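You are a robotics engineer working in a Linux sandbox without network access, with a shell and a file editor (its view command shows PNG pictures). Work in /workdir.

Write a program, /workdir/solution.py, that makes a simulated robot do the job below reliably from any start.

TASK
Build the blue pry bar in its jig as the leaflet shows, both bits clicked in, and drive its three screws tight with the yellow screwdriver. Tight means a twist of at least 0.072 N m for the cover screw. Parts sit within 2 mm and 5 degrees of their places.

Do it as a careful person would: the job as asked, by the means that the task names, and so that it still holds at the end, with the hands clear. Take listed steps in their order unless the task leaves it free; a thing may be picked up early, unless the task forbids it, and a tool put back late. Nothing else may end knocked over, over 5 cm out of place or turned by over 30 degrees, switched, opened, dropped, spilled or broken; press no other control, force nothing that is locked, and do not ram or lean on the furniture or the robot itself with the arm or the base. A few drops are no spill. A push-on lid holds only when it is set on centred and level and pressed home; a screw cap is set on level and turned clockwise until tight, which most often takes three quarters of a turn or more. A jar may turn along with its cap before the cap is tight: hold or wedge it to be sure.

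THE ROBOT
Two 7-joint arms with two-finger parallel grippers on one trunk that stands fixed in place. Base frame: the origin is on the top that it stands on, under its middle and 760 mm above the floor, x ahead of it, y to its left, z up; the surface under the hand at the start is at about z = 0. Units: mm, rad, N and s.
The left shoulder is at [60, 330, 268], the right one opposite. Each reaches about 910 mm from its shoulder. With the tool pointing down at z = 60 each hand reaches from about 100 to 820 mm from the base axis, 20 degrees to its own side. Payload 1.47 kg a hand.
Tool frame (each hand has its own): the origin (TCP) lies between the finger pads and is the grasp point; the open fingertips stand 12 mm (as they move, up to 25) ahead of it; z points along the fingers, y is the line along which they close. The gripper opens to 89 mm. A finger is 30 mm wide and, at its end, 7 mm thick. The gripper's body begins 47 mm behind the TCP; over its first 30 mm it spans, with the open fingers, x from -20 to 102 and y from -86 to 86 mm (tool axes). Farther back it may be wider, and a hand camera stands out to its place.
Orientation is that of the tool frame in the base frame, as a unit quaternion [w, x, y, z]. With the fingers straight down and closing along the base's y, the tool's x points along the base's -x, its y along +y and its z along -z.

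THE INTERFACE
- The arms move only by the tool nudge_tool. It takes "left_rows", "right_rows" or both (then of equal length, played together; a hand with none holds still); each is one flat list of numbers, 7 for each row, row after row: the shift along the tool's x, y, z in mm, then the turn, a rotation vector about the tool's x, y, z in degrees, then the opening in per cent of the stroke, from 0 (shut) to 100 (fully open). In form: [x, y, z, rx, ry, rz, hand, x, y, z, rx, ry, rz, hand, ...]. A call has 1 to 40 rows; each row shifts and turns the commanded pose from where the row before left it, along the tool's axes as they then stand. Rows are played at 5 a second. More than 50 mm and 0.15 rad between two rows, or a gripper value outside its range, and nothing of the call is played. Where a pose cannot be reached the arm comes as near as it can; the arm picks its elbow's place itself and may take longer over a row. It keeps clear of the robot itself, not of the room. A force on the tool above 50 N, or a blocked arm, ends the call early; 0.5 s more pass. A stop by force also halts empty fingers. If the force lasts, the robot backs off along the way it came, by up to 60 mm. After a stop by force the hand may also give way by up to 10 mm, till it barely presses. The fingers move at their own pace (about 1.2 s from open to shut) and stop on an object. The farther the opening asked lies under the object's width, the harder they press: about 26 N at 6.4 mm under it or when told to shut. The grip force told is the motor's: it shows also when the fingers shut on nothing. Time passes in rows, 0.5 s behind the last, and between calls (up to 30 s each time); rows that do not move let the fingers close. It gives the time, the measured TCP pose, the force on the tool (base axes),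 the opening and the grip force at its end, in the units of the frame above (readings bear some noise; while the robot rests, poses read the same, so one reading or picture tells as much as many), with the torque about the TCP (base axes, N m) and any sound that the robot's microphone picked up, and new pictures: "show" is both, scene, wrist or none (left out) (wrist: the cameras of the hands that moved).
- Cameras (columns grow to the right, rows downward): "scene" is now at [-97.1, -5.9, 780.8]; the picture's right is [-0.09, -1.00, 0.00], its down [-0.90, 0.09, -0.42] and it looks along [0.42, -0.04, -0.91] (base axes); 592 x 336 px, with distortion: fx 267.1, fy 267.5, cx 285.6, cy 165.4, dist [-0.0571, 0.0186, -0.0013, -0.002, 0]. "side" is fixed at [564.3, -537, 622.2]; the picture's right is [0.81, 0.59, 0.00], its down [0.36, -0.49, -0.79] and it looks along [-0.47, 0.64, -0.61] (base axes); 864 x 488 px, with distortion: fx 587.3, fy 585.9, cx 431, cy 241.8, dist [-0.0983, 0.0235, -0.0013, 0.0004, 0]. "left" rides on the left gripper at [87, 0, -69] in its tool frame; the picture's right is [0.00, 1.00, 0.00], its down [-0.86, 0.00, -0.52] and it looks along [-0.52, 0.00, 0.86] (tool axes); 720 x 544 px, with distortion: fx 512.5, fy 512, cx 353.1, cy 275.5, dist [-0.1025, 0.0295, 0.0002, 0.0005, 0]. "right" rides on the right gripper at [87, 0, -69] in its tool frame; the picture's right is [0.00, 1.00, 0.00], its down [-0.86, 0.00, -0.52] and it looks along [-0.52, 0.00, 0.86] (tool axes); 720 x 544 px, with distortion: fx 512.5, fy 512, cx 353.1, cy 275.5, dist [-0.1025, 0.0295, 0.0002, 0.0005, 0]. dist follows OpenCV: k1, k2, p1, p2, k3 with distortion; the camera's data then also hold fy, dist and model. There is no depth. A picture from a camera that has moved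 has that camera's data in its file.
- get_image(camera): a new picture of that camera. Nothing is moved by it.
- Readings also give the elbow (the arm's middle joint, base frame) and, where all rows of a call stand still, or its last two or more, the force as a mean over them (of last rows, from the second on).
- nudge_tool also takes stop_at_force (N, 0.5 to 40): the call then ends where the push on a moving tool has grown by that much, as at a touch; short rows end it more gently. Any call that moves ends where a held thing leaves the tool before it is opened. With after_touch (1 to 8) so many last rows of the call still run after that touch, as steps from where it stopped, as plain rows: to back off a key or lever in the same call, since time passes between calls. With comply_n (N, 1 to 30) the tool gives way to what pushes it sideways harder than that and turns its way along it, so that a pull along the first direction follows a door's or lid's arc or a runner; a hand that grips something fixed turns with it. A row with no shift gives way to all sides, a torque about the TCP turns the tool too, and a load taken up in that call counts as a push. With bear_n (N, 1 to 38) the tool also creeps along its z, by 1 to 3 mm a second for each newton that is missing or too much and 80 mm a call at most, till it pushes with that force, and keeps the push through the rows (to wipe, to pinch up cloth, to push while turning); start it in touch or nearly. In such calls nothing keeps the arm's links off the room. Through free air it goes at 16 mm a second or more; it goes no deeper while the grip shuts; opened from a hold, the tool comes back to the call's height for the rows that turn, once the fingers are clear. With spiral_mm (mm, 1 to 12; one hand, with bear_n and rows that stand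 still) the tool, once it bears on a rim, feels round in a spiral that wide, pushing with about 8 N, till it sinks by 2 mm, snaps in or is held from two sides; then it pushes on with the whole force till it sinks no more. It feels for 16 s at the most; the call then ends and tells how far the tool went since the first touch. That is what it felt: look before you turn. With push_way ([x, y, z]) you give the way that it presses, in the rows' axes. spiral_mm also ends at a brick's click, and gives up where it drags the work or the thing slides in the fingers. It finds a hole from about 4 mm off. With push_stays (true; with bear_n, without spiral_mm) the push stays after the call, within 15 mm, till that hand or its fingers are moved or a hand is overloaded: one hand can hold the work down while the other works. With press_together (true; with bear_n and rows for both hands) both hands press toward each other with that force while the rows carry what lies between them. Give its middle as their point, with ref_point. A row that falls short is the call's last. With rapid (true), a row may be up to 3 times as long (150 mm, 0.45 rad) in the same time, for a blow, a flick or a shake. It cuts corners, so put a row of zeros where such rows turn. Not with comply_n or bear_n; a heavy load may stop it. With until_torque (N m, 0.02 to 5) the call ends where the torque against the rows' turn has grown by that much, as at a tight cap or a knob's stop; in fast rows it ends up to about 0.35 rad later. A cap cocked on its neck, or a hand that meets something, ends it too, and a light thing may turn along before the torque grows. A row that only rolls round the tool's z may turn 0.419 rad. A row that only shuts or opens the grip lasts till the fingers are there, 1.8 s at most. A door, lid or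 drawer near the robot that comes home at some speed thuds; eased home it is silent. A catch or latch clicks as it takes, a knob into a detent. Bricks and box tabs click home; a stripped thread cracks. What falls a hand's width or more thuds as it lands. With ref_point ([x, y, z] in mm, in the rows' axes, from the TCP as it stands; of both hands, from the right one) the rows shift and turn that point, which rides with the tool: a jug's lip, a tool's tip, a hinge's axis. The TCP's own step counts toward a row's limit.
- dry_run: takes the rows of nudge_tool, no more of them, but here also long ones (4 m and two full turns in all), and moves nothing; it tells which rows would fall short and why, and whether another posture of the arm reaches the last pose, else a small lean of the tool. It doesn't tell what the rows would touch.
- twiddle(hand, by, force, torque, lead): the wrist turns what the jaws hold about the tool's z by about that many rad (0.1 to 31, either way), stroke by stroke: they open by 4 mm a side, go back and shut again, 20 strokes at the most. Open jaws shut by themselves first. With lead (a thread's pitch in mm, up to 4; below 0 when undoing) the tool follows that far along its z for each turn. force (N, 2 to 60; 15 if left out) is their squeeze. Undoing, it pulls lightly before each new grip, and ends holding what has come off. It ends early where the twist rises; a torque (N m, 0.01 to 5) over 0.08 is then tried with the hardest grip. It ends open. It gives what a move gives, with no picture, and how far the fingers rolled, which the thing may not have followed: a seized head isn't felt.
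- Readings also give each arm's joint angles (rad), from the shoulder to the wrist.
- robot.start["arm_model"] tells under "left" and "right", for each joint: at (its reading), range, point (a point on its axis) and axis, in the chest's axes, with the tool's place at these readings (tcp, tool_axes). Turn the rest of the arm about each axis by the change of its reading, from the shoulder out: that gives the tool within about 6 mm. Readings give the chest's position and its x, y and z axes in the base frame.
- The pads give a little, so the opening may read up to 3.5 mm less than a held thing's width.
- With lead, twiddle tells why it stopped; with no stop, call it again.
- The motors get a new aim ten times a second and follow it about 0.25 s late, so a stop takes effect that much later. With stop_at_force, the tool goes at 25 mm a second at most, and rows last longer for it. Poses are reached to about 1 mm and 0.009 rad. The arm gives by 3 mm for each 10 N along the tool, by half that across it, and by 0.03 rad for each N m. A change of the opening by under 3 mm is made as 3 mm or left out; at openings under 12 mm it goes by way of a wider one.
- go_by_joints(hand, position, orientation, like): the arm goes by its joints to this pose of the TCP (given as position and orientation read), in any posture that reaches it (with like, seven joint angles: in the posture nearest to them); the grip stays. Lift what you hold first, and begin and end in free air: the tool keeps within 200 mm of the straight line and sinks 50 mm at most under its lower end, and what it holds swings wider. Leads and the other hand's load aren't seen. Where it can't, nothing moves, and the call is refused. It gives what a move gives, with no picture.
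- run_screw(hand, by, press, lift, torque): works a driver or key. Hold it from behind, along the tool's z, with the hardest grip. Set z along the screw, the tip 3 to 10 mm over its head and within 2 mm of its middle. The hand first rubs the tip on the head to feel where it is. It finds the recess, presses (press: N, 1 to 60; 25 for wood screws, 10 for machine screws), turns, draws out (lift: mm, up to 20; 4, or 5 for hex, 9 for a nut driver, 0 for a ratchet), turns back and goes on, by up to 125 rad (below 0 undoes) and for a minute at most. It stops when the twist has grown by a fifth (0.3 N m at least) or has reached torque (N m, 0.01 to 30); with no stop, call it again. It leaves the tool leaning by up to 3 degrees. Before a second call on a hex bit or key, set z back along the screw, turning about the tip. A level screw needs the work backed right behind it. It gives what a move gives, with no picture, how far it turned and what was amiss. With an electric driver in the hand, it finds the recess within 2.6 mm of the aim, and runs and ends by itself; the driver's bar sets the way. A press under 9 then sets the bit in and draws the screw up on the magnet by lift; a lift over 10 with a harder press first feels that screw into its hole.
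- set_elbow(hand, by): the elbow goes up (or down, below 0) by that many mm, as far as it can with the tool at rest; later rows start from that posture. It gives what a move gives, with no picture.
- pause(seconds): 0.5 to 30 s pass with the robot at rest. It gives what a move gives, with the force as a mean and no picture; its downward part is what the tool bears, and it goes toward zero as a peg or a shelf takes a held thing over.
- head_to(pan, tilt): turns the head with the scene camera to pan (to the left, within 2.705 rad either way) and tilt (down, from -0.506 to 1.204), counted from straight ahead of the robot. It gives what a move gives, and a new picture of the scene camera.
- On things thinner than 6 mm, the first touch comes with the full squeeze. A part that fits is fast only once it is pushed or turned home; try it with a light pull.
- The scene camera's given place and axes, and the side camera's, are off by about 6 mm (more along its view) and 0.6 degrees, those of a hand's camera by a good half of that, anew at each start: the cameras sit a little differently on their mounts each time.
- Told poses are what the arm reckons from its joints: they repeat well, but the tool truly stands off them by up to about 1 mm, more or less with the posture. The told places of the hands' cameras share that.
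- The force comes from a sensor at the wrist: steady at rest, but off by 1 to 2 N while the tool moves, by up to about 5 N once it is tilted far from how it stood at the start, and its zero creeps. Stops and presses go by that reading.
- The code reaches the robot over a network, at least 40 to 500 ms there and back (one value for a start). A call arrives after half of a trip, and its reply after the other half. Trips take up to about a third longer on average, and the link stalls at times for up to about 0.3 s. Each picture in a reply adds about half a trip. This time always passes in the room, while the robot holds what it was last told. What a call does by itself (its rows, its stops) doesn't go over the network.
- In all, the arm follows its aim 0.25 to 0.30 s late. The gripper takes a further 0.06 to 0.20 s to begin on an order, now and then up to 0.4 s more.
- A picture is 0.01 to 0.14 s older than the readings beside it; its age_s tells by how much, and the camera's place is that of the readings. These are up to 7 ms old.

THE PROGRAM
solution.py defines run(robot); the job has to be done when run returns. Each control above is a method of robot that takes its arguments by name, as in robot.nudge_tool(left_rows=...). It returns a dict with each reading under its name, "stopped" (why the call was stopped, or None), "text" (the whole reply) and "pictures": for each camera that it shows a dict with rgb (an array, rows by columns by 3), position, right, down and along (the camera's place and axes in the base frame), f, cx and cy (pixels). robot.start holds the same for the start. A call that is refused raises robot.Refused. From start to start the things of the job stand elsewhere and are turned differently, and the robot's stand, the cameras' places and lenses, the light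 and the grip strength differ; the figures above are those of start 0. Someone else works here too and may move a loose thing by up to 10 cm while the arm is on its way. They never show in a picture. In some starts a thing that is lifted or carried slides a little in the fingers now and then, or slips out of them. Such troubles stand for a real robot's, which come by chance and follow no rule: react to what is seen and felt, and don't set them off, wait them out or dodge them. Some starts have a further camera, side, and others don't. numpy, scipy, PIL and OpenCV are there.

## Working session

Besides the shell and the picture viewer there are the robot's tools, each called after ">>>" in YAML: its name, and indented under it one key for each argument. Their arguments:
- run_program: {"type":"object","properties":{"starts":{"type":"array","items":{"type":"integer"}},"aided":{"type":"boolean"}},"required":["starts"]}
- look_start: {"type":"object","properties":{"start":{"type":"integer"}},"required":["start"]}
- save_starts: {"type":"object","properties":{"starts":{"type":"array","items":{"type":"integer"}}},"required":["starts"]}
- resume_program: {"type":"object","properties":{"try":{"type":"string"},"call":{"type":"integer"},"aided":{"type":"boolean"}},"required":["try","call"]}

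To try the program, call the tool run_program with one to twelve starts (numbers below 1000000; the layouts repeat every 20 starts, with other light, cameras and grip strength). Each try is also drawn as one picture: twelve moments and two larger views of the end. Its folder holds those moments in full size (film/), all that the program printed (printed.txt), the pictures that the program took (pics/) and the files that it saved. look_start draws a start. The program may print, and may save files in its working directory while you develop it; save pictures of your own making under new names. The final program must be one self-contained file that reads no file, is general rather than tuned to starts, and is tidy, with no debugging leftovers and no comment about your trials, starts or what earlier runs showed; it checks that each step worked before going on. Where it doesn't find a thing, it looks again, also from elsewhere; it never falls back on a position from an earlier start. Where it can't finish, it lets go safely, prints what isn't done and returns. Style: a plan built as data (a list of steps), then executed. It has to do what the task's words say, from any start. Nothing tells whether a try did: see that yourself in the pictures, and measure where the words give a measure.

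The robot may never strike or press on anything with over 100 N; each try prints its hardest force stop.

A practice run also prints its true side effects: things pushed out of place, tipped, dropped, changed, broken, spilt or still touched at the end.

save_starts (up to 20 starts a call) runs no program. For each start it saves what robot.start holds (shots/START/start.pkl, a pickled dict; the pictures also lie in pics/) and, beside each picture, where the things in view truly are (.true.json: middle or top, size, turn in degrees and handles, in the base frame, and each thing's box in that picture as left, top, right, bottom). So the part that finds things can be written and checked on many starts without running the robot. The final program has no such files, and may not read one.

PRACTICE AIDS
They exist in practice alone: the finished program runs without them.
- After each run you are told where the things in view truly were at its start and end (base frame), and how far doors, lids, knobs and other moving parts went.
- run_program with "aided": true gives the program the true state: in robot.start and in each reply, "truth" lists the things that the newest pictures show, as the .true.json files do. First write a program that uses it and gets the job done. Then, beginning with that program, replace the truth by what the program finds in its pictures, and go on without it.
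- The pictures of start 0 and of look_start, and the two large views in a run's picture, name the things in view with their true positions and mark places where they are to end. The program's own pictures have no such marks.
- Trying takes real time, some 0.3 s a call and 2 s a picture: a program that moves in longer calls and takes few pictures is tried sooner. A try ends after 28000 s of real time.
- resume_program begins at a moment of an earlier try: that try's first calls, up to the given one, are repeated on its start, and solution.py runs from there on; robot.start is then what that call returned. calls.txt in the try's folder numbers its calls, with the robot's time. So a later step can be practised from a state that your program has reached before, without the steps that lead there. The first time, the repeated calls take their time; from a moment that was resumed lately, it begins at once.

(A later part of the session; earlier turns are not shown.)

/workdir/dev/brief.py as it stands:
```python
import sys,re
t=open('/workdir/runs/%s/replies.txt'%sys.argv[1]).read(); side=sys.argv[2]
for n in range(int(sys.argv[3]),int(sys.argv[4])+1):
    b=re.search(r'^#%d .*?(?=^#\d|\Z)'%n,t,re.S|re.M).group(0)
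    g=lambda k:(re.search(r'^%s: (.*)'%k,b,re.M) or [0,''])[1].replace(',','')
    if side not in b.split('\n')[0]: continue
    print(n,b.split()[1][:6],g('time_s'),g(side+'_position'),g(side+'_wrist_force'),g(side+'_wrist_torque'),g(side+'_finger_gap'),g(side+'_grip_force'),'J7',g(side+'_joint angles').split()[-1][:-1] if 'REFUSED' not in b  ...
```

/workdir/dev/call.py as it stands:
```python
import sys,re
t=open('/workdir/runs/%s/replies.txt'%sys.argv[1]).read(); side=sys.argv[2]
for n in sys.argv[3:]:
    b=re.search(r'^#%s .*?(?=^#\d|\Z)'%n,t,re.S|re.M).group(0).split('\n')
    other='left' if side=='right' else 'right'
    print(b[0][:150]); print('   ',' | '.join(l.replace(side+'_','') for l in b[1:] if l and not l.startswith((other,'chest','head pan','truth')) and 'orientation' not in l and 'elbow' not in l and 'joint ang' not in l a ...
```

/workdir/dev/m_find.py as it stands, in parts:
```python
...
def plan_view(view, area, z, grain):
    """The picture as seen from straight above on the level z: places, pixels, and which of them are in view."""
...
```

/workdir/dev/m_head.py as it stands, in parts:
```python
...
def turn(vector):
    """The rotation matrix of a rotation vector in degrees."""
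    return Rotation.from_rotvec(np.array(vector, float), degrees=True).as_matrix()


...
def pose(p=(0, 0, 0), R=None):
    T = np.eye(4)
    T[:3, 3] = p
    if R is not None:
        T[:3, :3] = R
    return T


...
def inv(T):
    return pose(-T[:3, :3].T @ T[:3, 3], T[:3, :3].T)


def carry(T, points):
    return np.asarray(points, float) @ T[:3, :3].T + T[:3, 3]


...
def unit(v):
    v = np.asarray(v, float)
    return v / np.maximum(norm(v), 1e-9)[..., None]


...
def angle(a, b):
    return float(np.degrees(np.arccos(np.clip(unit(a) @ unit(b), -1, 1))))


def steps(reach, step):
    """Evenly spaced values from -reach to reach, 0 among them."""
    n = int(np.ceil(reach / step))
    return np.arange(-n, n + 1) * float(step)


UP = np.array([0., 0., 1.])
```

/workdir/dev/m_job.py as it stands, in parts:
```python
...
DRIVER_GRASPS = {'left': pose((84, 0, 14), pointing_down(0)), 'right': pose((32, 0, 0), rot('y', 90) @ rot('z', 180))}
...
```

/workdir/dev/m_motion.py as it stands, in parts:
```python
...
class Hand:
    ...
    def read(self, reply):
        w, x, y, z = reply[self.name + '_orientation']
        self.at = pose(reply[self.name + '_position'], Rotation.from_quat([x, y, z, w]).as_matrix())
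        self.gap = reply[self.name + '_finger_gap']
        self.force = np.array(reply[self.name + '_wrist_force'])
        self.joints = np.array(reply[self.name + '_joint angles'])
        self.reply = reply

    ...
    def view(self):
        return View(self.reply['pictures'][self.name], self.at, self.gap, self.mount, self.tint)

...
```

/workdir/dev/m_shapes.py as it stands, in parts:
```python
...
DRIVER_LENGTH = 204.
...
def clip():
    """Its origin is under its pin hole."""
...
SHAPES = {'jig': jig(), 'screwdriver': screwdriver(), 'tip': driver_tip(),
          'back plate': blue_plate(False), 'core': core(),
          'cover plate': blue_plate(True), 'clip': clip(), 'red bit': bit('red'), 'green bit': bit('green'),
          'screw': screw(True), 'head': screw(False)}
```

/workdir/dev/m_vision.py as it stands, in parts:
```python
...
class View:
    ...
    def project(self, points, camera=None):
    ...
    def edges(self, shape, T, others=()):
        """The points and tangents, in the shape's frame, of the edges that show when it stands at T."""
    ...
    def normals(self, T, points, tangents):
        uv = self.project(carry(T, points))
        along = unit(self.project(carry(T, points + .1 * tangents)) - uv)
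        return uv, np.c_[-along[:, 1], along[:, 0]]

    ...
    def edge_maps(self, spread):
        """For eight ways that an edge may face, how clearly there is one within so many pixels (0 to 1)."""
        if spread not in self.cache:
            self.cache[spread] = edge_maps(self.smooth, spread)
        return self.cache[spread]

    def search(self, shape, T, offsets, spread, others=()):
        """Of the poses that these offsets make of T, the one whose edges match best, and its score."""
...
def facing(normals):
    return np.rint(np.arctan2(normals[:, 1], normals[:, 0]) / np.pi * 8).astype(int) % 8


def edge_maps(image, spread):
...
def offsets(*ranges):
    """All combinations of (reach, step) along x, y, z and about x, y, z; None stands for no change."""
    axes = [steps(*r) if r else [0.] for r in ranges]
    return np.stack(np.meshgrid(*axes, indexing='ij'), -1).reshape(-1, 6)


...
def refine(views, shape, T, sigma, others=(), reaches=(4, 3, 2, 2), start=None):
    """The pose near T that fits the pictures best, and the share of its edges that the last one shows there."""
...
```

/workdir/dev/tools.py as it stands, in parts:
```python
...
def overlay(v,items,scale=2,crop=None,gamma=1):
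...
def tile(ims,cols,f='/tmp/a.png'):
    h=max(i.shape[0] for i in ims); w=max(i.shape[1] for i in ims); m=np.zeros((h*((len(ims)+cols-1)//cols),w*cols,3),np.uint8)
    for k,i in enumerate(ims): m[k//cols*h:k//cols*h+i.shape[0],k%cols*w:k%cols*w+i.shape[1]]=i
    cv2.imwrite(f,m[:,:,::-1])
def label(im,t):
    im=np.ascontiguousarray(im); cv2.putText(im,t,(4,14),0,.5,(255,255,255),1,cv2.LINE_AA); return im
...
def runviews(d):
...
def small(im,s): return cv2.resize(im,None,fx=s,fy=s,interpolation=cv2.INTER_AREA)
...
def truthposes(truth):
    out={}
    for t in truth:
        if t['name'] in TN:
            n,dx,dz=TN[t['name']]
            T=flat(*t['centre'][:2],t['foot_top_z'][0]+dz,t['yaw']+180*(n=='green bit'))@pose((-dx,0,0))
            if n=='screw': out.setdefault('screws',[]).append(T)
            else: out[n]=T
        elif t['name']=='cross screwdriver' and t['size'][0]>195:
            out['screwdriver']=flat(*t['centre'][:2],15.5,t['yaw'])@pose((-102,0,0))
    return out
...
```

View /tmp/a.png

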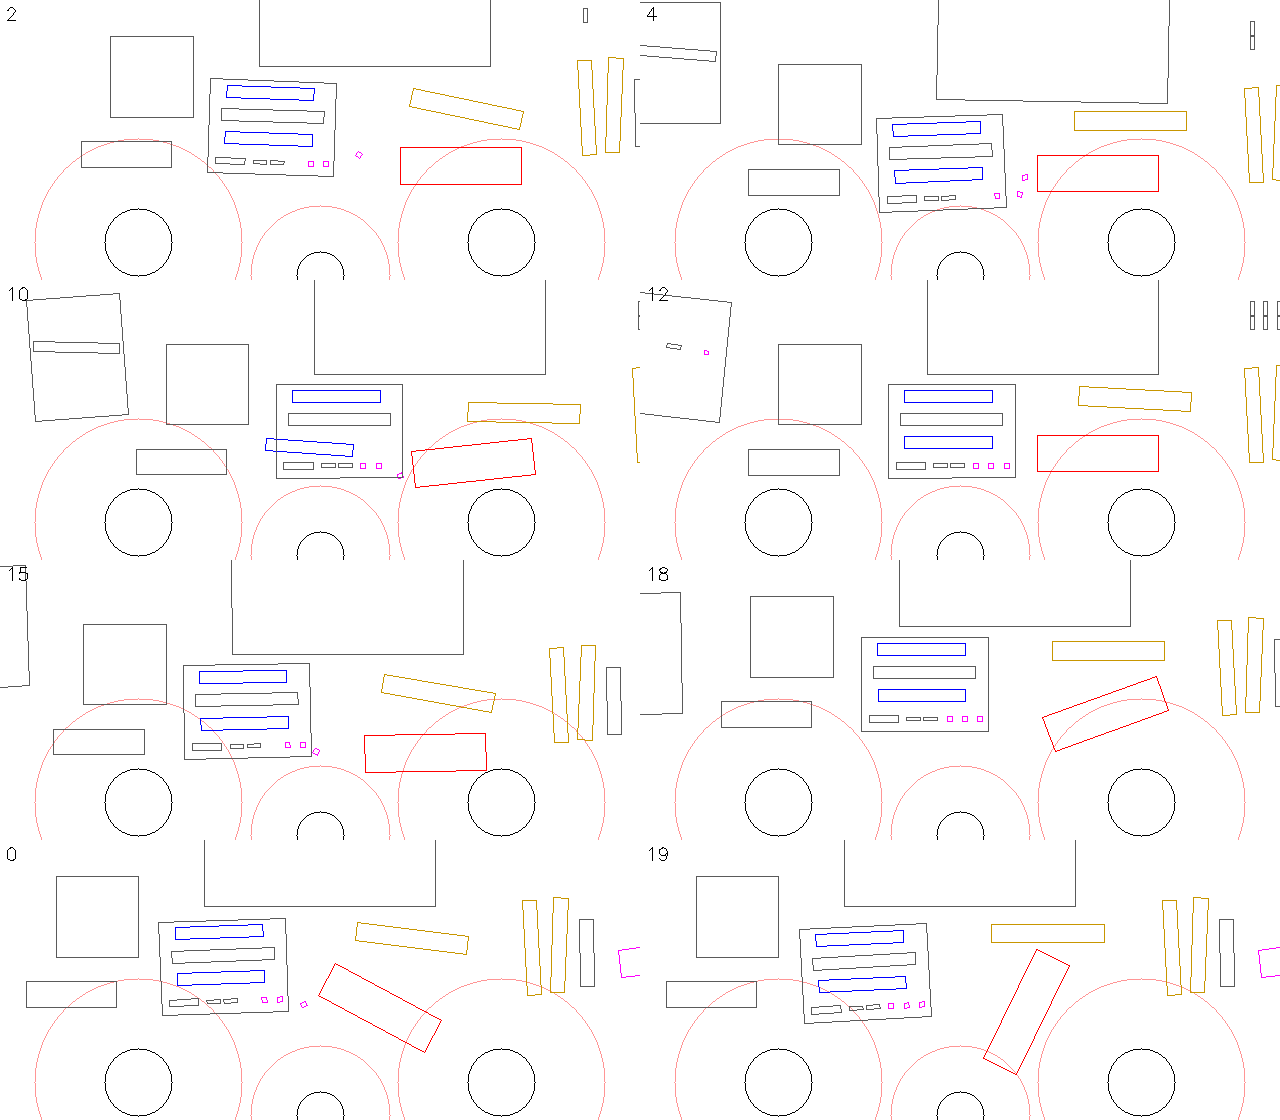

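```bash
cd /workdir; python3 dev/brief.py 028_start61 right 70 80 | cut -c1-200; python3 dev/brief.py 028_start61 left 70 80| cut -c1-200; python3 dev/call.py 028_start61 right 76 77 | cut -c1-330 | grep -v -E "joint|elbow|chest|head|orient"; grep -hE "offset|regrip|shifted|press " runs/028_*/dbg.txt runs/027_*/dbg.txt | cut -c1-120 | head -70; grep -E "shift |slid|slide" runs/028_*/dbg.txt runs/027_*/dbg.txt | cut -c1-200
```

```text
70 nudge_ 161.1 [280.4 -218.3 95.5] [0.1 -0.2 -0.1] [0.04 0.05 0.01] 88.8 0.0 J7 -1.079
71 nudge_ 162.3 [234.8 -218.7 94.7] [0.5 0.0 0.3] [0.01 0.09 0.01] 88.8 0.0 J7 -1.011
72 nudge_ 164.1 [235.0 -218.6 94.9] [0.7 -0.2 0.3] [0.03 0.13 0.01] 88.8 0.0 J7 -1.011
73 nudge_ 165.6 [235.1 -194.1 65.0] [0.2 0.0 0.4] [0.02 0.04 0.01] 16.8 0.2 J7 -0.949
74 nudge_ 168.1 [235.6 -193.8 57.1] [-0.1 0.1 0.3] [-0.02 0.03 0.01] 16.8 0.1 J7 -0.949
75 nudge_ 169.1 [235.8 -193.6 57.1] [-0.5 -0.6 3.0] [-0.03 0.05 0.0] 16.8 0.0 J7 -0.949
76 nudge_ 174.9 [235.5 -193.4 56.9] [-2.6 0.1 4.2] [0.0 0.11 0.02] 7.2 10.2 J7 -0.949
77 nudge_ 176.1 [235.3 -193.8 56.9] [-1.5 -0.9 3.0] [0.07 0.08 0.03] 7.2 10.1 J7 -0.949
78 nudge_ 177.5 [235.6 -193.6 57.1] [0.3 0.1 0.9] [0.03 0.07 0.0] 15.7 0.0 J7 -0.949
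79 nudge_ 179.2 [235.4 -193.6 87.1] [0.3 0.2 0.0] [-0.04 0.08 0.02] 15.7 0.1 J7 -0.949
80 nudge_ 180.7 [235.8 -194.2 199.7] [0.2 -0.1 -0.1] [0.01 0.05 0.02] 88.8 0.1 J7 -0.951
#76 nudge_tool {'right_rows': '2 rows, last [0.0, 0.0, 0.0, 0.0, 0.0, 0.0, 0.0]'}
#77 nudge_tool {'right_rows': '3 rows, last [0.0, 0.0, 0.0, 0.0, 0.0, 0.0, 0.0]'}
#72   offset -0.73
#76   regrip 7.20 [0.4 0.5 -0.1|0.0 -0.0 0.0]
#85   offset -0.45
#89   press [-0.2, -0.8, 2.7] [0.2 -0.6 5.1|-0.0 -0.3 0.2] stopped in row 13 (right hand): the force on the tool changed
#115   offset -0.62
#118   regrip 7.20 [0.5 0.1 0.5|-0.1 -0.2 0.1]
#121   shifted 0.62 7.20 [0.6, -0.1, 0.3]
#124   offset 0.08
#128   press [-0.7, 3.2, 9.7] [1.1 -0.3 6.2|-0.2 0.0 0.2] None True
#82   offset -0.34
#86   press [-1.9, 4.0, 12.1] [0.8 -0.2 6.2|-0.1 -0.1 -0.0] None True
#102   offset 0.47
#106   press [-1.7, 3.7, 9.9] [0.7 0.1 6.4|0.1 0.3 -0.0] None True
#114   offset 1.57
#117   regrip 7.20 [0.4 -0.4 -0.1|-0.1 -0.2 0.1]
#119   shifted -1.57 7.20 [-1.4, 0.2, -0.0]
#122   offset -0.27
#126   press [-1.3, 2.7, 9.4] [1.4 -0.6 5.9|0.2 -0.0 -0.1] None True
#142   offset -0.04
#146   press [-1.5, 3.3, 10.7] [1.4 -0.5 5.7|-0.0 0.1 -0.1] None True
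#68   offset -0.28
#72   press [-0.8, -0.3, 3.5] [0.2 0.6 5.4|0.2 0.1 0.1] stopped in row 14 (right hand): the force on the tool changed by
#88   offset -0.09
#92   press [-1.1, -0.1, 3.2] [0.8 0.8 5.3|0.1 -0.1 -0.1] stopped in row 14 (right hand): the force on the tool changed 
#62   offset 0.30
#66   press [-1.0, -0.3, 2.9] [0.9 1.1 5.5|0.3 -0.0 0.3] stopped in row 14 (right hand): the force on the tool changed b
#82   offset 4.39
#85   regrip 3.90 [0.5 0.5 -1.4|-0.3 -0.1 -0.2]
#94   offset 3.75
#97   regrip 0.00 [0.5 1.2 -2.8|-0.0 0.4 0.1]
#97   shifted -3.75 0.00 [0.0, 0.0, 0.0]
#100   offset 3.79
#103   regrip 0.00 [0.6 1.1 -2.8|-0.1 0.3 -0.0]
#103   shifted -3.79 0.00 [0.0, 0.0, 0.0]
#106   offset 3.81
#109   regrip 0.00 [0.3 1.2 -2.8|-0.0 0.2 -0.2]
#109   shifted -3.81 0.00 [0.0, 0.0, 0.0]
#112   offset 3.73
#115   regrip 0.00 [1.1 1.2 -2.6|-0.2 0.2 -0.1]
#115   shifted -3.73 0.00 [0.0, 0.0, 0.0]
#121   press [-1.1, -0.3, 2.2] [0.9 0.7 3.3|0.1 -0.3 -0.1] stopped in row 11 (right hand): the force on the tool changed
#122   press [-0.9, -0.6, 3.1] [1.1 0.9 3.5|0.0 0.1 -0.3] stopped in row 10 (right hand): the force on the tool changed 
#126   regrip 0.00 [0.7 1.2 -2.7|-0.1 0.4 0.1]
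#126   shifted -1.20 0.00 [0.0, 0.0, 0.0]
#132   press [-0.8, -0.5, 2.3] [0.4 0.4 3.4|-0.1 -0.0 0.1] stopped in row 11 (right hand): the force on the tool changed
#133   press [-0.9, -1.2, 3.3] [0.6 0.8 3.5|-0.1 0.1 0.1] stopped in row 10 (right hand): the force on the tool changed 
#142   offset 3.61
#145   regrip 0.00 [0.6 0.5 -2.5|-0.1 0.3 -0.1]
#145   shifted -3.61 0.00 [0.0, 0.0, 0.0]
#148   offset 3.43
#151   regrip 0.00 [0.4 0.5 -2.4|-0.2 0.3 -0.1]
#151   shifted -3.43 0.00 [0.0, 0.0, 0.0]
#154   offset 3.40
#157   regrip 0.00 [1.0 1.1 -2.6|0.2 0.1 -0.0]
#157   shifted -3.40 0.00 [0.0, 0.0, 0.0]
#160   offset 3.41
#163   regrip 0.00 [0.8 0.8 -2.6|-0.1 0.1 -0.1]
#163   shifted -3.41 0.00 [0.0, 0.0, 0.0]
#169   press [-0.5, -0.2, 2.0] [0.3 0.2 3.6|0.0 -0.1 -0.1] stopped in row 11 (right hand): the force on the tool changed
#170   press [-0.5, -0.5, 2.7] [0.4 0.8 3.7|0.0 0.3 -0.2] stopped in row 10 (right hand): the force on the tool changed 
#174   regrip 0.00 [0.8 1.0 -2.4|-0.1 0.0 -0.1]
#174   shifted -1.20 0.00 [0.0, 0.0, 0.0]
#180   press [-0.7, -0.3, 2.0] [0.4 0.4 3.7|-0.1 -0.2 -0.1] stopped in row 12 (right hand): the force on the tool change
#181   press [-0.3, -0.5, 4.1] [0.3 0.5 3.9|-0.1 0.1 -0.4] stopped in row 10 (right hand): the force on the tool changed
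runs/028_start82/dbg.txt:#9 shift [32.0, 0.0, 0.0]
runs/028_start82/dbg.txt:#9 slide right [-92.0 0.0 24.5|180.0 0.0 0.0] 20.20
runs/028_start82/dbg.txt:#19 shift [84.0, -40.0, 0.0]
runs/028_start82/dbg.txt:#19 slide right [-50.0 0.0 24.5|180.0 0.0 180.0] 19.40
runs/028_start82/dbg.txt:#25   slid 1.30 [-2.6, 3.7, -5.5] 66.00 None
runs/028_start84/dbg.txt:#9 shift None
runs/028_start84/dbg.txt:#38 shift [48.0, 0.0, 0.0]
runs/028_start84/dbg.txt:#44 slide left [-92.0 0.0 24.5|180.0 0.0 0.0] 31.26
runs/028_start84/dbg.txt:#50   slid 8.65 [-9.4, 2.1, -1.2] 67.90 None
runs/028_start84/dbg.txt:#61 shift [20.0, 0.0, 0.0]
runs/028_start84/dbg.txt:#61 slide left [0.0 0.0 24.5|180.0 0.0 0.0] 30.88
runs/028_start84/dbg.txt:#67   slid 5.83 [-6.0, -0.8, -4.3] 66.10 None
runs/028_start93/dbg.txt:#223   turned 0.00 the bit has slid off the head 7.55 [240.8, -63.8, 28.9] 5.18 31.70 ['time_s: 637.0']
runs/028_start93/dbg.txt:#223 TROUBLE the rear screw could not be turned: the bit has slid off the head
runs/027_start62/dbg.txt:#9 shift [32.0, 12.0, 0.0]
runs/027_start62/dbg.txt:#9 slide right [-92.0 0.0 24.5|180.0 0.0 0.0] 20.39
runs/027_start62/dbg.txt:#14   slid 31.97 [0.8, -3.5, 4.3] 66.00 stopped in row 4 (right hand): the force on the tool changed by as much as was asked; the commanded pose now lies on the row's line, as
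runs/027_start62/dbg.txt:#24 shift [32.0, 0.0, 0.0]
runs/027_start62/dbg.txt:#24 slide right [-92.0 0.0 24.5|180.0 0.0 0.0] 22.25
runs/027_start62/dbg.txt:#29   slid 29.07 [-0.6, -1.5, 2.4] 66.00 stopped in row 3 (right hand): the force on the tool changed by as much as was asked; the commanded pose now lies on the row's line, a
runs/027_start62/dbg.txt:#39 shift [32.0, 0.0, 0.0]
runs/027_start62/dbg.txt:#39 slide right [-92.0 0.0 24.5|180.0 0.0 0.0] 23.54
runs/027_start62/dbg.txt:#44   slid 29.85 [0.7, 0.1, -0.1] 66.00 stopped in row 4 (right hand): the force on the tool changed by as much as was asked; the commanded pose now lies on the row's line, as
runs/027_start64/dbg.txt:#9 shift None
runs/027_start64/dbg.txt:#38 shift [44.0, 0.0, 0.0]
runs/027_start64/dbg.txt:#44 slide left [-92.0 0.0 24.5|180.0 0.0 0.0] 32.85
runs/027_start64/dbg.txt:#49   slid 41.04 [2.7, -0.7, 0.1] 66.00 stopped in row 4 (left hand): the force on the tool changed by as much as was asked; the commanded pose now lies on the row's line, as 
runs/027_start64/dbg.txt:#59 shift [44.0, 0.0, 0.0]
runs/027_start64/dbg.txt:#59 slide left [-92.0 0.0 24.5|180.0 0.0 0.0] 33.43
runs/027_start64/dbg.txt:#64   slid 39.23 [2.9, -0.3, 0.7] 66.00 stopped in row 6 (left hand): the force on the tool changed by as much as was asked; the commanded pose now lies on the row's line, as 
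```

```bash
cd /workdir; cat > /tmp/l.py <<'P'
exec(open('/workdir/dev/tools.py').read())
ims=[]
for d in ('028_start84','028_start61','027_start62'):
    V=[v for v in runviews('/workdir/runs/'+d) if v.tool[2,3]>300]
    print(d,[(v.n,v.hand) for v in V][:9])
    V=V[:3]
    M=[u for u in runviews('/workdir/runs/'+d) if u.hand==V[0].hand and u.tint is not None][0]
    for v in V:
        v.camera=v.tool@M.reply['mounts'][v.hand]; v.tint=M.tint
        _,rgb,seen=plan_view(v,(60,420,-520,380),0,2.)
        ims.append((rgb*seen[...,None]).astype(np.uint8)[::-1,::-1])
tile(ims,3)
P
python3 /tmp/l.py && echo ok
```

```text
028_start84 [(7, 'right'), (8, 'right'), (9, 'right'), (16, 'left'), (17, 'left'), (18, 'left'), (59, 'left'), (60, 'left'), (61, 'left')]Traceback (most recent call last):
  File "/tmp/l.py", line 7, in <module>
    M=[u for u in runviews('/workdir/runs/'+d) if u.hand==V[0].hand and u.tint is not None][0]
      ~~~~~~~~~~~~~~~~~~~~~~~~~~~~~~~~~~~~~~~~~~~~~~~~~~~~~~~~~~~~~~~~~~~~~~~~~~~~~~~~~~~~~^^^
IndexError: list index out of range
```

```bash
cd /workdir; awk '/^#7[4-7] /,/^#78 /' runs/028_start61/replies.txt | grep -v -E "joint|elbow|chest|head|orient|^left" | cut -c1-260; sed -i "s/ and u.tint is not None\]\[0\]/ and u.tint is not None][0] if 0 else V[0]/" /tmp/l.py; sed -i "s/v.tint=M.tint/v.tint=np.zeros(2)/" /tmp/l.py; python3 /tmp/l.py
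```

```text
#74 nudge_tool {'right_rows': '9 rows, last [0.0, 0.0, 0.0, 0.0, 0.0, 0.0, 19.5]', 'stop_at_force': 3.5}
time_s: 168.1
right_position: [235.6, -193.8, 57.1]
right_wrist_force: [-0.1, 0.1, 0.3]
right_wrist_torque: [-0.02, 0.03, 0.01]
right_finger_gap: 16.8
right_grip_force: 0.1
stopped in row 9 (right hand): the force on the tool changed by as much as was asked; the commanded pose now lies on the row's line, as far along as the tool got
#75 nudge_tool {'right_rows': '2 rows, last [0.0, 0.0, 0.0, 0.0, 0.0, 0.0, 19.5]'}
time_s: 169.1
right_position: [235.8, -193.6, 57.1]
right_wrist_force: [-0.5, -0.6, 3.0]
right_wrist_torque: [-0.03, 0.05, 0.0]
right_finger_gap: 16.8
right_grip_force: 0.0
#76 nudge_tool {'right_rows': '2 rows, last [0.0, 0.0, 0.0, 0.0, 0.0, 0.0, 0.0]'}
time_s: 174.9
right_position: [235.5, -193.4, 56.9]
right_wrist_force: [-2.6, 0.1, 4.2]
right_mean force: [-2.48, -0.05, 4.03]
right_wrist_torque: [0.0, 0.11, 0.02]
right_finger_gap: 7.2
right_grip_force: 10.2
#77 nudge_tool {'right_rows': '3 rows, last [0.0, 0.0, 0.0, 0.0, 0.0, 0.0, 0.0]'}
time_s: 176.1
right_position: [235.3, -193.8, 56.9]
right_wrist_force: [-1.5, -0.9, 3.0]
right_wrist_torque: [0.07, 0.08, 0.03]
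right_finger_gap: 7.2
right_grip_force: 10.1
stops so far: 1, the hardest at 50 N
stopped in row 3 (right hand): the force on the tool passed its limit at 50 N (the readings are from after the stop); the commanded pose is now the measured one
#78 nudge_tool {'right_rows': '2 rows, last [0.0, 0.0, 0.0, 0.0, 0.0, 0.0, 17.1]'}
028_start84 [(7, 'right'), (8, 'right'), (9, 'right'), (16, 'left'), (17, 'left'), (18, 'left'), (59, 'left'), (60, 'left'), (61, 'left')]
028_start61 [(8, 'right'), (9, 'right'), (10, 'right'), (24, 'right'), (25, 'right'), (26, 'right'), (82, 'right'), (83, 'right'), (84, 'right')]
027_start62 [(7, 'right'), (8, 'right'), (9, 'right'), (22, 'right'), (23, 'right'), (24, 'right'), (37, 'right'), (38, 'right'), (39, 'right')]
```

View /tmp/a.png

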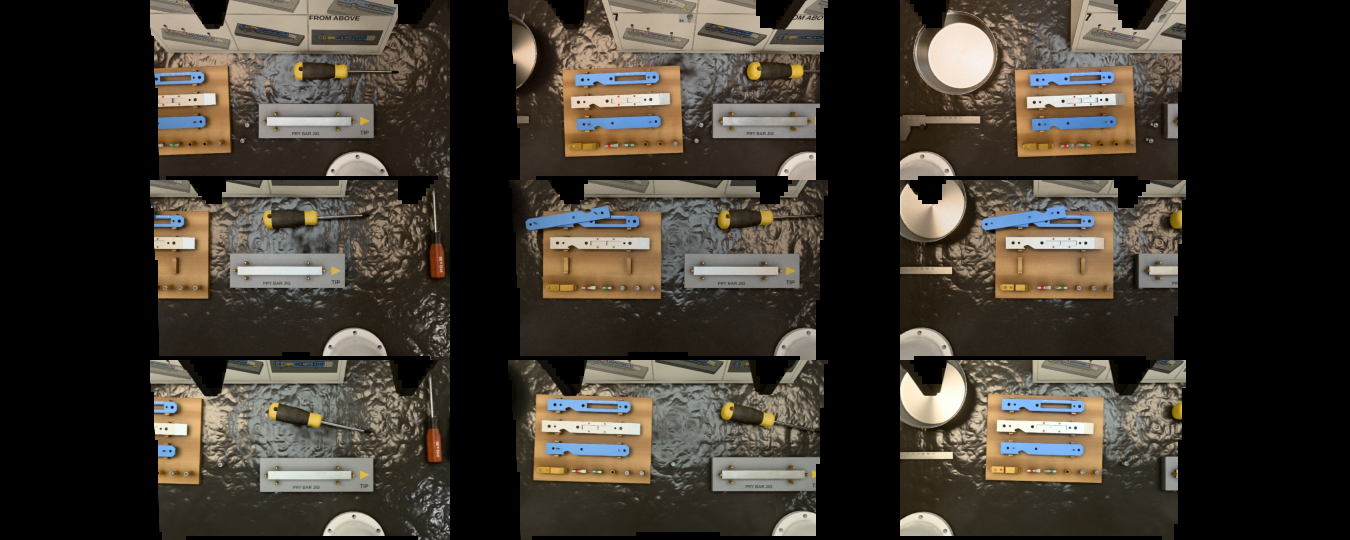

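```bash
cd /workdir
cat > /tmp/t.py <<'P'
exec(open('/workdir/dev/tools.py').read())
def rings():
    s=copy.copy(SHAPES['screwdriver']); e=s.edges
    s.edges=e[(e[:,12]>0)&(abs(e[:,3])<.1)]
    return s
R=rings()
NOM=inv(DRIVER_GRASPS['right'])
def find_driver(view):
    tips=[view.search(SHAPES['tip'], view.tool@pose((0,0,168)), offsets((22,.4),(4,.4),None,None,None,None),1)]
    T,share=refine([view],SHAPES['tip'],tips[0][0],(1,1,.01,.01,.01,.01),reaches=(2,2))
    eye=(inv(view.tool)@view.camera)[:3,3]; sight=(inv(view.tool)@T)[:3,3]-eye
    def held(back,x):
        tip=eye+sight*(DRIVER_LENGTH-back-eye[2])/sight[2]
        axis=unit(tip-(x,0,0))
        return pose(tip-DRIVER_LENGTH*axis, turn(np.degrees(np.cross(UP,axis)))@NOM[:3,:3])
    c=[(b,x) for b in np.arange(18,62,1.) for x in steps(4,1)]
    sc=[]
    P,Tn=view.edges(R,view.tool@held(36,0))
    way=facing(view.normals(view.tool@held(36,0),P,Tn)[1])
    for b,x in c:
        uv=np.rint(view.project(carry(view.tool@held(b,x),P))).astype(int).clip(0,view.size-1)
        sc.append(view.edge_maps(3)[way,uv[:,1],uv[:,0]].mean())
    b,x=c[int(np.argmax(sc))]
    H=held(b,x)
    return share,tips[0][1],max(sc),b,x,H
ims=[]
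for d in sys.argv[1:]:
    for v in runviews('/workdir/runs/'+d):
        st=v.reply.get('state')
        if v.hand=='right' and 28<v.gap<35 and v.tool[2,3]<300 and angle(v.tool[:3,2],-UP)<10:
            t=time.time(); share,s0,sc,b,x,H=find_driver(v)
            print(d,v.n,'z %.0f tip %.2f %.2f ring %.2f back %.0f gx %.0f'%(v.tool[2,3],share,s0,sc,b,x),carry(H,(204,0,0)).round(1),'%.1fs'%(time.time()-t))
            if len(ims)<12 and v.n%2: ims.append(label(small(overlay(v,[(SHAPES['screwdriver'],v.tool@H)],1)[:,220:500],.8),str(v.n)))
tile(ims,6)
P
OMP_NUM_THREADS=1 timeout 500 python3 /tmp/t.py 028_start61 028_start93
```

```text
028_start61 233 z 223 tip 0.80 0.67 ring 0.78 back 34 gx 3 [  0.2  -1.8 170. ] 0.2s
028_start61 235 z 230 tip 0.87 0.61 ring 0.78 back 32 gx 0 [ -0.3  -1.7 172. ] 0.2s
028_start61 237 z 220 tip 0.76 0.59 ring 0.79 back 32 gx 0 [ -0.4  -1.7 172. ] 0.2s
028_start61 241 z 219 tip 0.87 0.80 ring 0.85 back 34 gx 2 [ -5.1  -0.6 170. ] 0.2s
028_start61 244 z 223 tip 0.89 0.82 ring 0.75 back 34 gx 2 [ -5.2  -0.8 170. ] 0.2s
028_start61 245 z 222 tip 0.84 0.75 ring 0.75 back 34 gx 2 [ -5.1  -0.7 170. ] 0.2s
028_start61 247 z 230 tip 0.89 0.65 ring 0.75 back 33 gx 1 [ -5.4  -0.4 171. ] 0.2s
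028_start61 249 z 221 tip 0.87 0.63 ring 0.73 back 36 gx 4 [ -7.   -0.4 168. ] 0.2s
028_start61 253 z 216 tip 0.76 0.75 ring 0.77 back 35 gx 1 [-10.   -0.7 169. ] 0.2s
028_start61 256 z 222 tip 0.80 0.77 ring 0.75 back 35 gx 1 [-10.   -0.8 169. ] 0.2s
028_start61 257 z 221 tip 0.84 0.77 ring 0.74 back 35 gx 1 [-10.   -0.8 169. ] 0.2s
028_start61 259 z 228 tip 0.89 0.63 ring 0.69 back 39 gx 3 [ -6.9  -0.6 165. ] 0.2s
028_start61 262 z 218 tip 0.89 0.72 ring 0.75 back 38 gx 2 [ -4.6  -0.9 166. ] 0.2s
028_start61 279 z 221 tip 0.76 0.78 ring 0.62 back 46 gx 4 [  6.7  -0.3 158. ] 0.2s
028_start61 280 z 221 tip 0.89 0.85 ring 0.61 back 21 gx 4 [ -2.4  -0.3 183. ] 0.2s
028_start61 282 z 229 tip 0.82 0.77 ring 0.62 back 28 gx 4 [ -8.  -0. 176.] 0.2s
028_start61 284 z 219 tip 0.82 0.82 ring 0.61 back 46 gx -1 [-7.00e-01 -1.00e-01  1.58e+02] 0.2s
028_start61 301 z 221 tip 0.87 0.85 ring 0.59 back 28 gx 4 [ -7.9  -0.3 176. ] 0.2s
028_start61 303 z 229 tip 0.76 0.74 ring 0.62 back 51 gx 3 [  1.3  -0.5 153. ] 0.2s
028_start61 305 z 220 tip 0.73 0.69 ring 0.61 back 46 gx -1 [ -0.7  -0.4 158. ] 0.2s
028_start61 322 z 222 tip 0.89 0.85 ring 0.59 back 48 gx 1 [  2.6  -0.4 156. ] 0.2s
028_start61 323 z 221 tip 0.87 0.81 ring 0.59 back 48 gx 1 [  2.6  -0.2 156. ] 0.2s
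028_start61 325 z 227 tip 0.82 0.72 ring 0.59 back 50 gx 3 [  3.4  -0.2 154. ] 0.2s
028_start61 327 z 217 tip 0.76 0.68 ring 0.61 back 50 gx 3 [  3.4  -0.2 154. ] 0.2s
028_start61 344 z 220 tip 0.82 0.84 ring 0.58 back 51 gx 4 [  3.8  -0.6 153. ] 0.2s
028_start61 345 z 219 tip 0.89 0.80 ring 0.61 back 48 gx 1 [  2.7  -0.7 156. ] 0.2s
028_start61 347 z 227 tip 0.82 0.77 ring 0.60 back 51 gx 4 [  3.9  -0.7 153. ] 0.2s
028_start61 350 z 218 tip 0.89 0.73 ring 0.61 back 50 gx 3 [  3.5  -0.5 154. ] 0.2s
028_start93 109 z 80 tip 0.27 0.28 ring 0.21 back 47 gx -2 [ 18.9   0.9 157. ] 0.1s
028_start93 123 z 70 tip 0.00 0.01 ring 0.34 back 57 gx 4 [  2.7  -1.8 147. ] 0.1s
028_start93 140 z 70 tip 0.00 0.01 ring 0.33 back 58 gx 4 [ 10.   -3.6 146. ] 0.1s
028_start93 154 z 70 tip 0.33 0.29 ring 0.31 back 51 gx -4 [ 13.6  -3.6 153. ] 0.1s
028_start93 168 z 70 tip 0.62 0.49 ring 0.21 back 29 gx -2 [ 19.1   3.1 175. ] 0.1s
028_start93 216 z 222 tip 0.76 0.70 ring 0.73 back 34 gx -1 [ -4.    1.2 170. ] 0.1s
028_start93 218 z 228 tip 0.69 0.63 ring 0.73 back 34 gx -1 [ -4.    1.2 170. ] 0.1s
028_start93 220 z 218 tip 0.89 0.67 ring 0.75 back 34 gx -1 [ -3.6   1.3 170. ] 0.1s
028_start93 239 z 221 tip 0.89 0.81 ring 0.76 back 41 gx 4 [  3.6  -0.4 163. ] 0.1s
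028_start93 240 z 221 tip 0.87 0.79 ring 0.77 back 41 gx 4 [  3.6  -0.4 163. ] 0.1s
028_start93 242 z 227 tip 0.82 0.66 ring 0.75 back 41 gx 4 [  3.6  -0.4 163. ] 0.1s
028_start93 244 z 217 tip 0.87 0.58 ring 0.75 back 41 gx 4 [  3.7  -0.3 163. ] 0.1s
028_start93 262 z 221 tip 0.84 0.81 ring 0.57 back 46 gx 4 [6.80e+00 1.00e-01 1.58e+02] 0.1s
028_start93 264 z 226 tip 0.89 0.73 ring 0.56 back 46 gx 4 [6.90e+00 1.00e-01 1.58e+02] 0.1s
028_start93 266 z 216 tip 0.84 0.67 ring 0.56 back 46 gx 4 [6.90e+00 1.00e-01 1.58e+02] 0.1s
028_start93 283 z 219 tip 0.89 0.88 ring 0.57 back 46 gx 4 [  6.6   0.2 158. ] 0.1s
028_start93 285 z 226 tip 0.89 0.73 ring 0.58 back 46 gx 4 [6.60e+00 1.00e-01 1.58e+02] 0.1s
028_start93 287 z 216 tip 0.84 0.69 ring 0.56 back 46 gx 4 [6.70e+00 1.00e-01 1.58e+02] 0.1s
```

```bash
cd /workdir; cat > /tmp/t2.py <<'P'
exec(open('/tmp/t.py').read().split('ims=[]')[0])
ims=[]
for d,ns in (('028_start61',(235,262,280,284,350)),('028_start93',(220,244,266))):
    V=byn(d)
    for n in ns:
        v=V[n]; H=find_driver(v)[-1]
        ims.append(label(overlay(v,[(R,v.tool@H)],1,gamma=.7)[60:,200:520],str(n)))
tile(ims,4)
P
OMP_NUM_THREADS=1 timeout 500 python3 /tmp/t2.py && echo ok
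```

```text
ok
```

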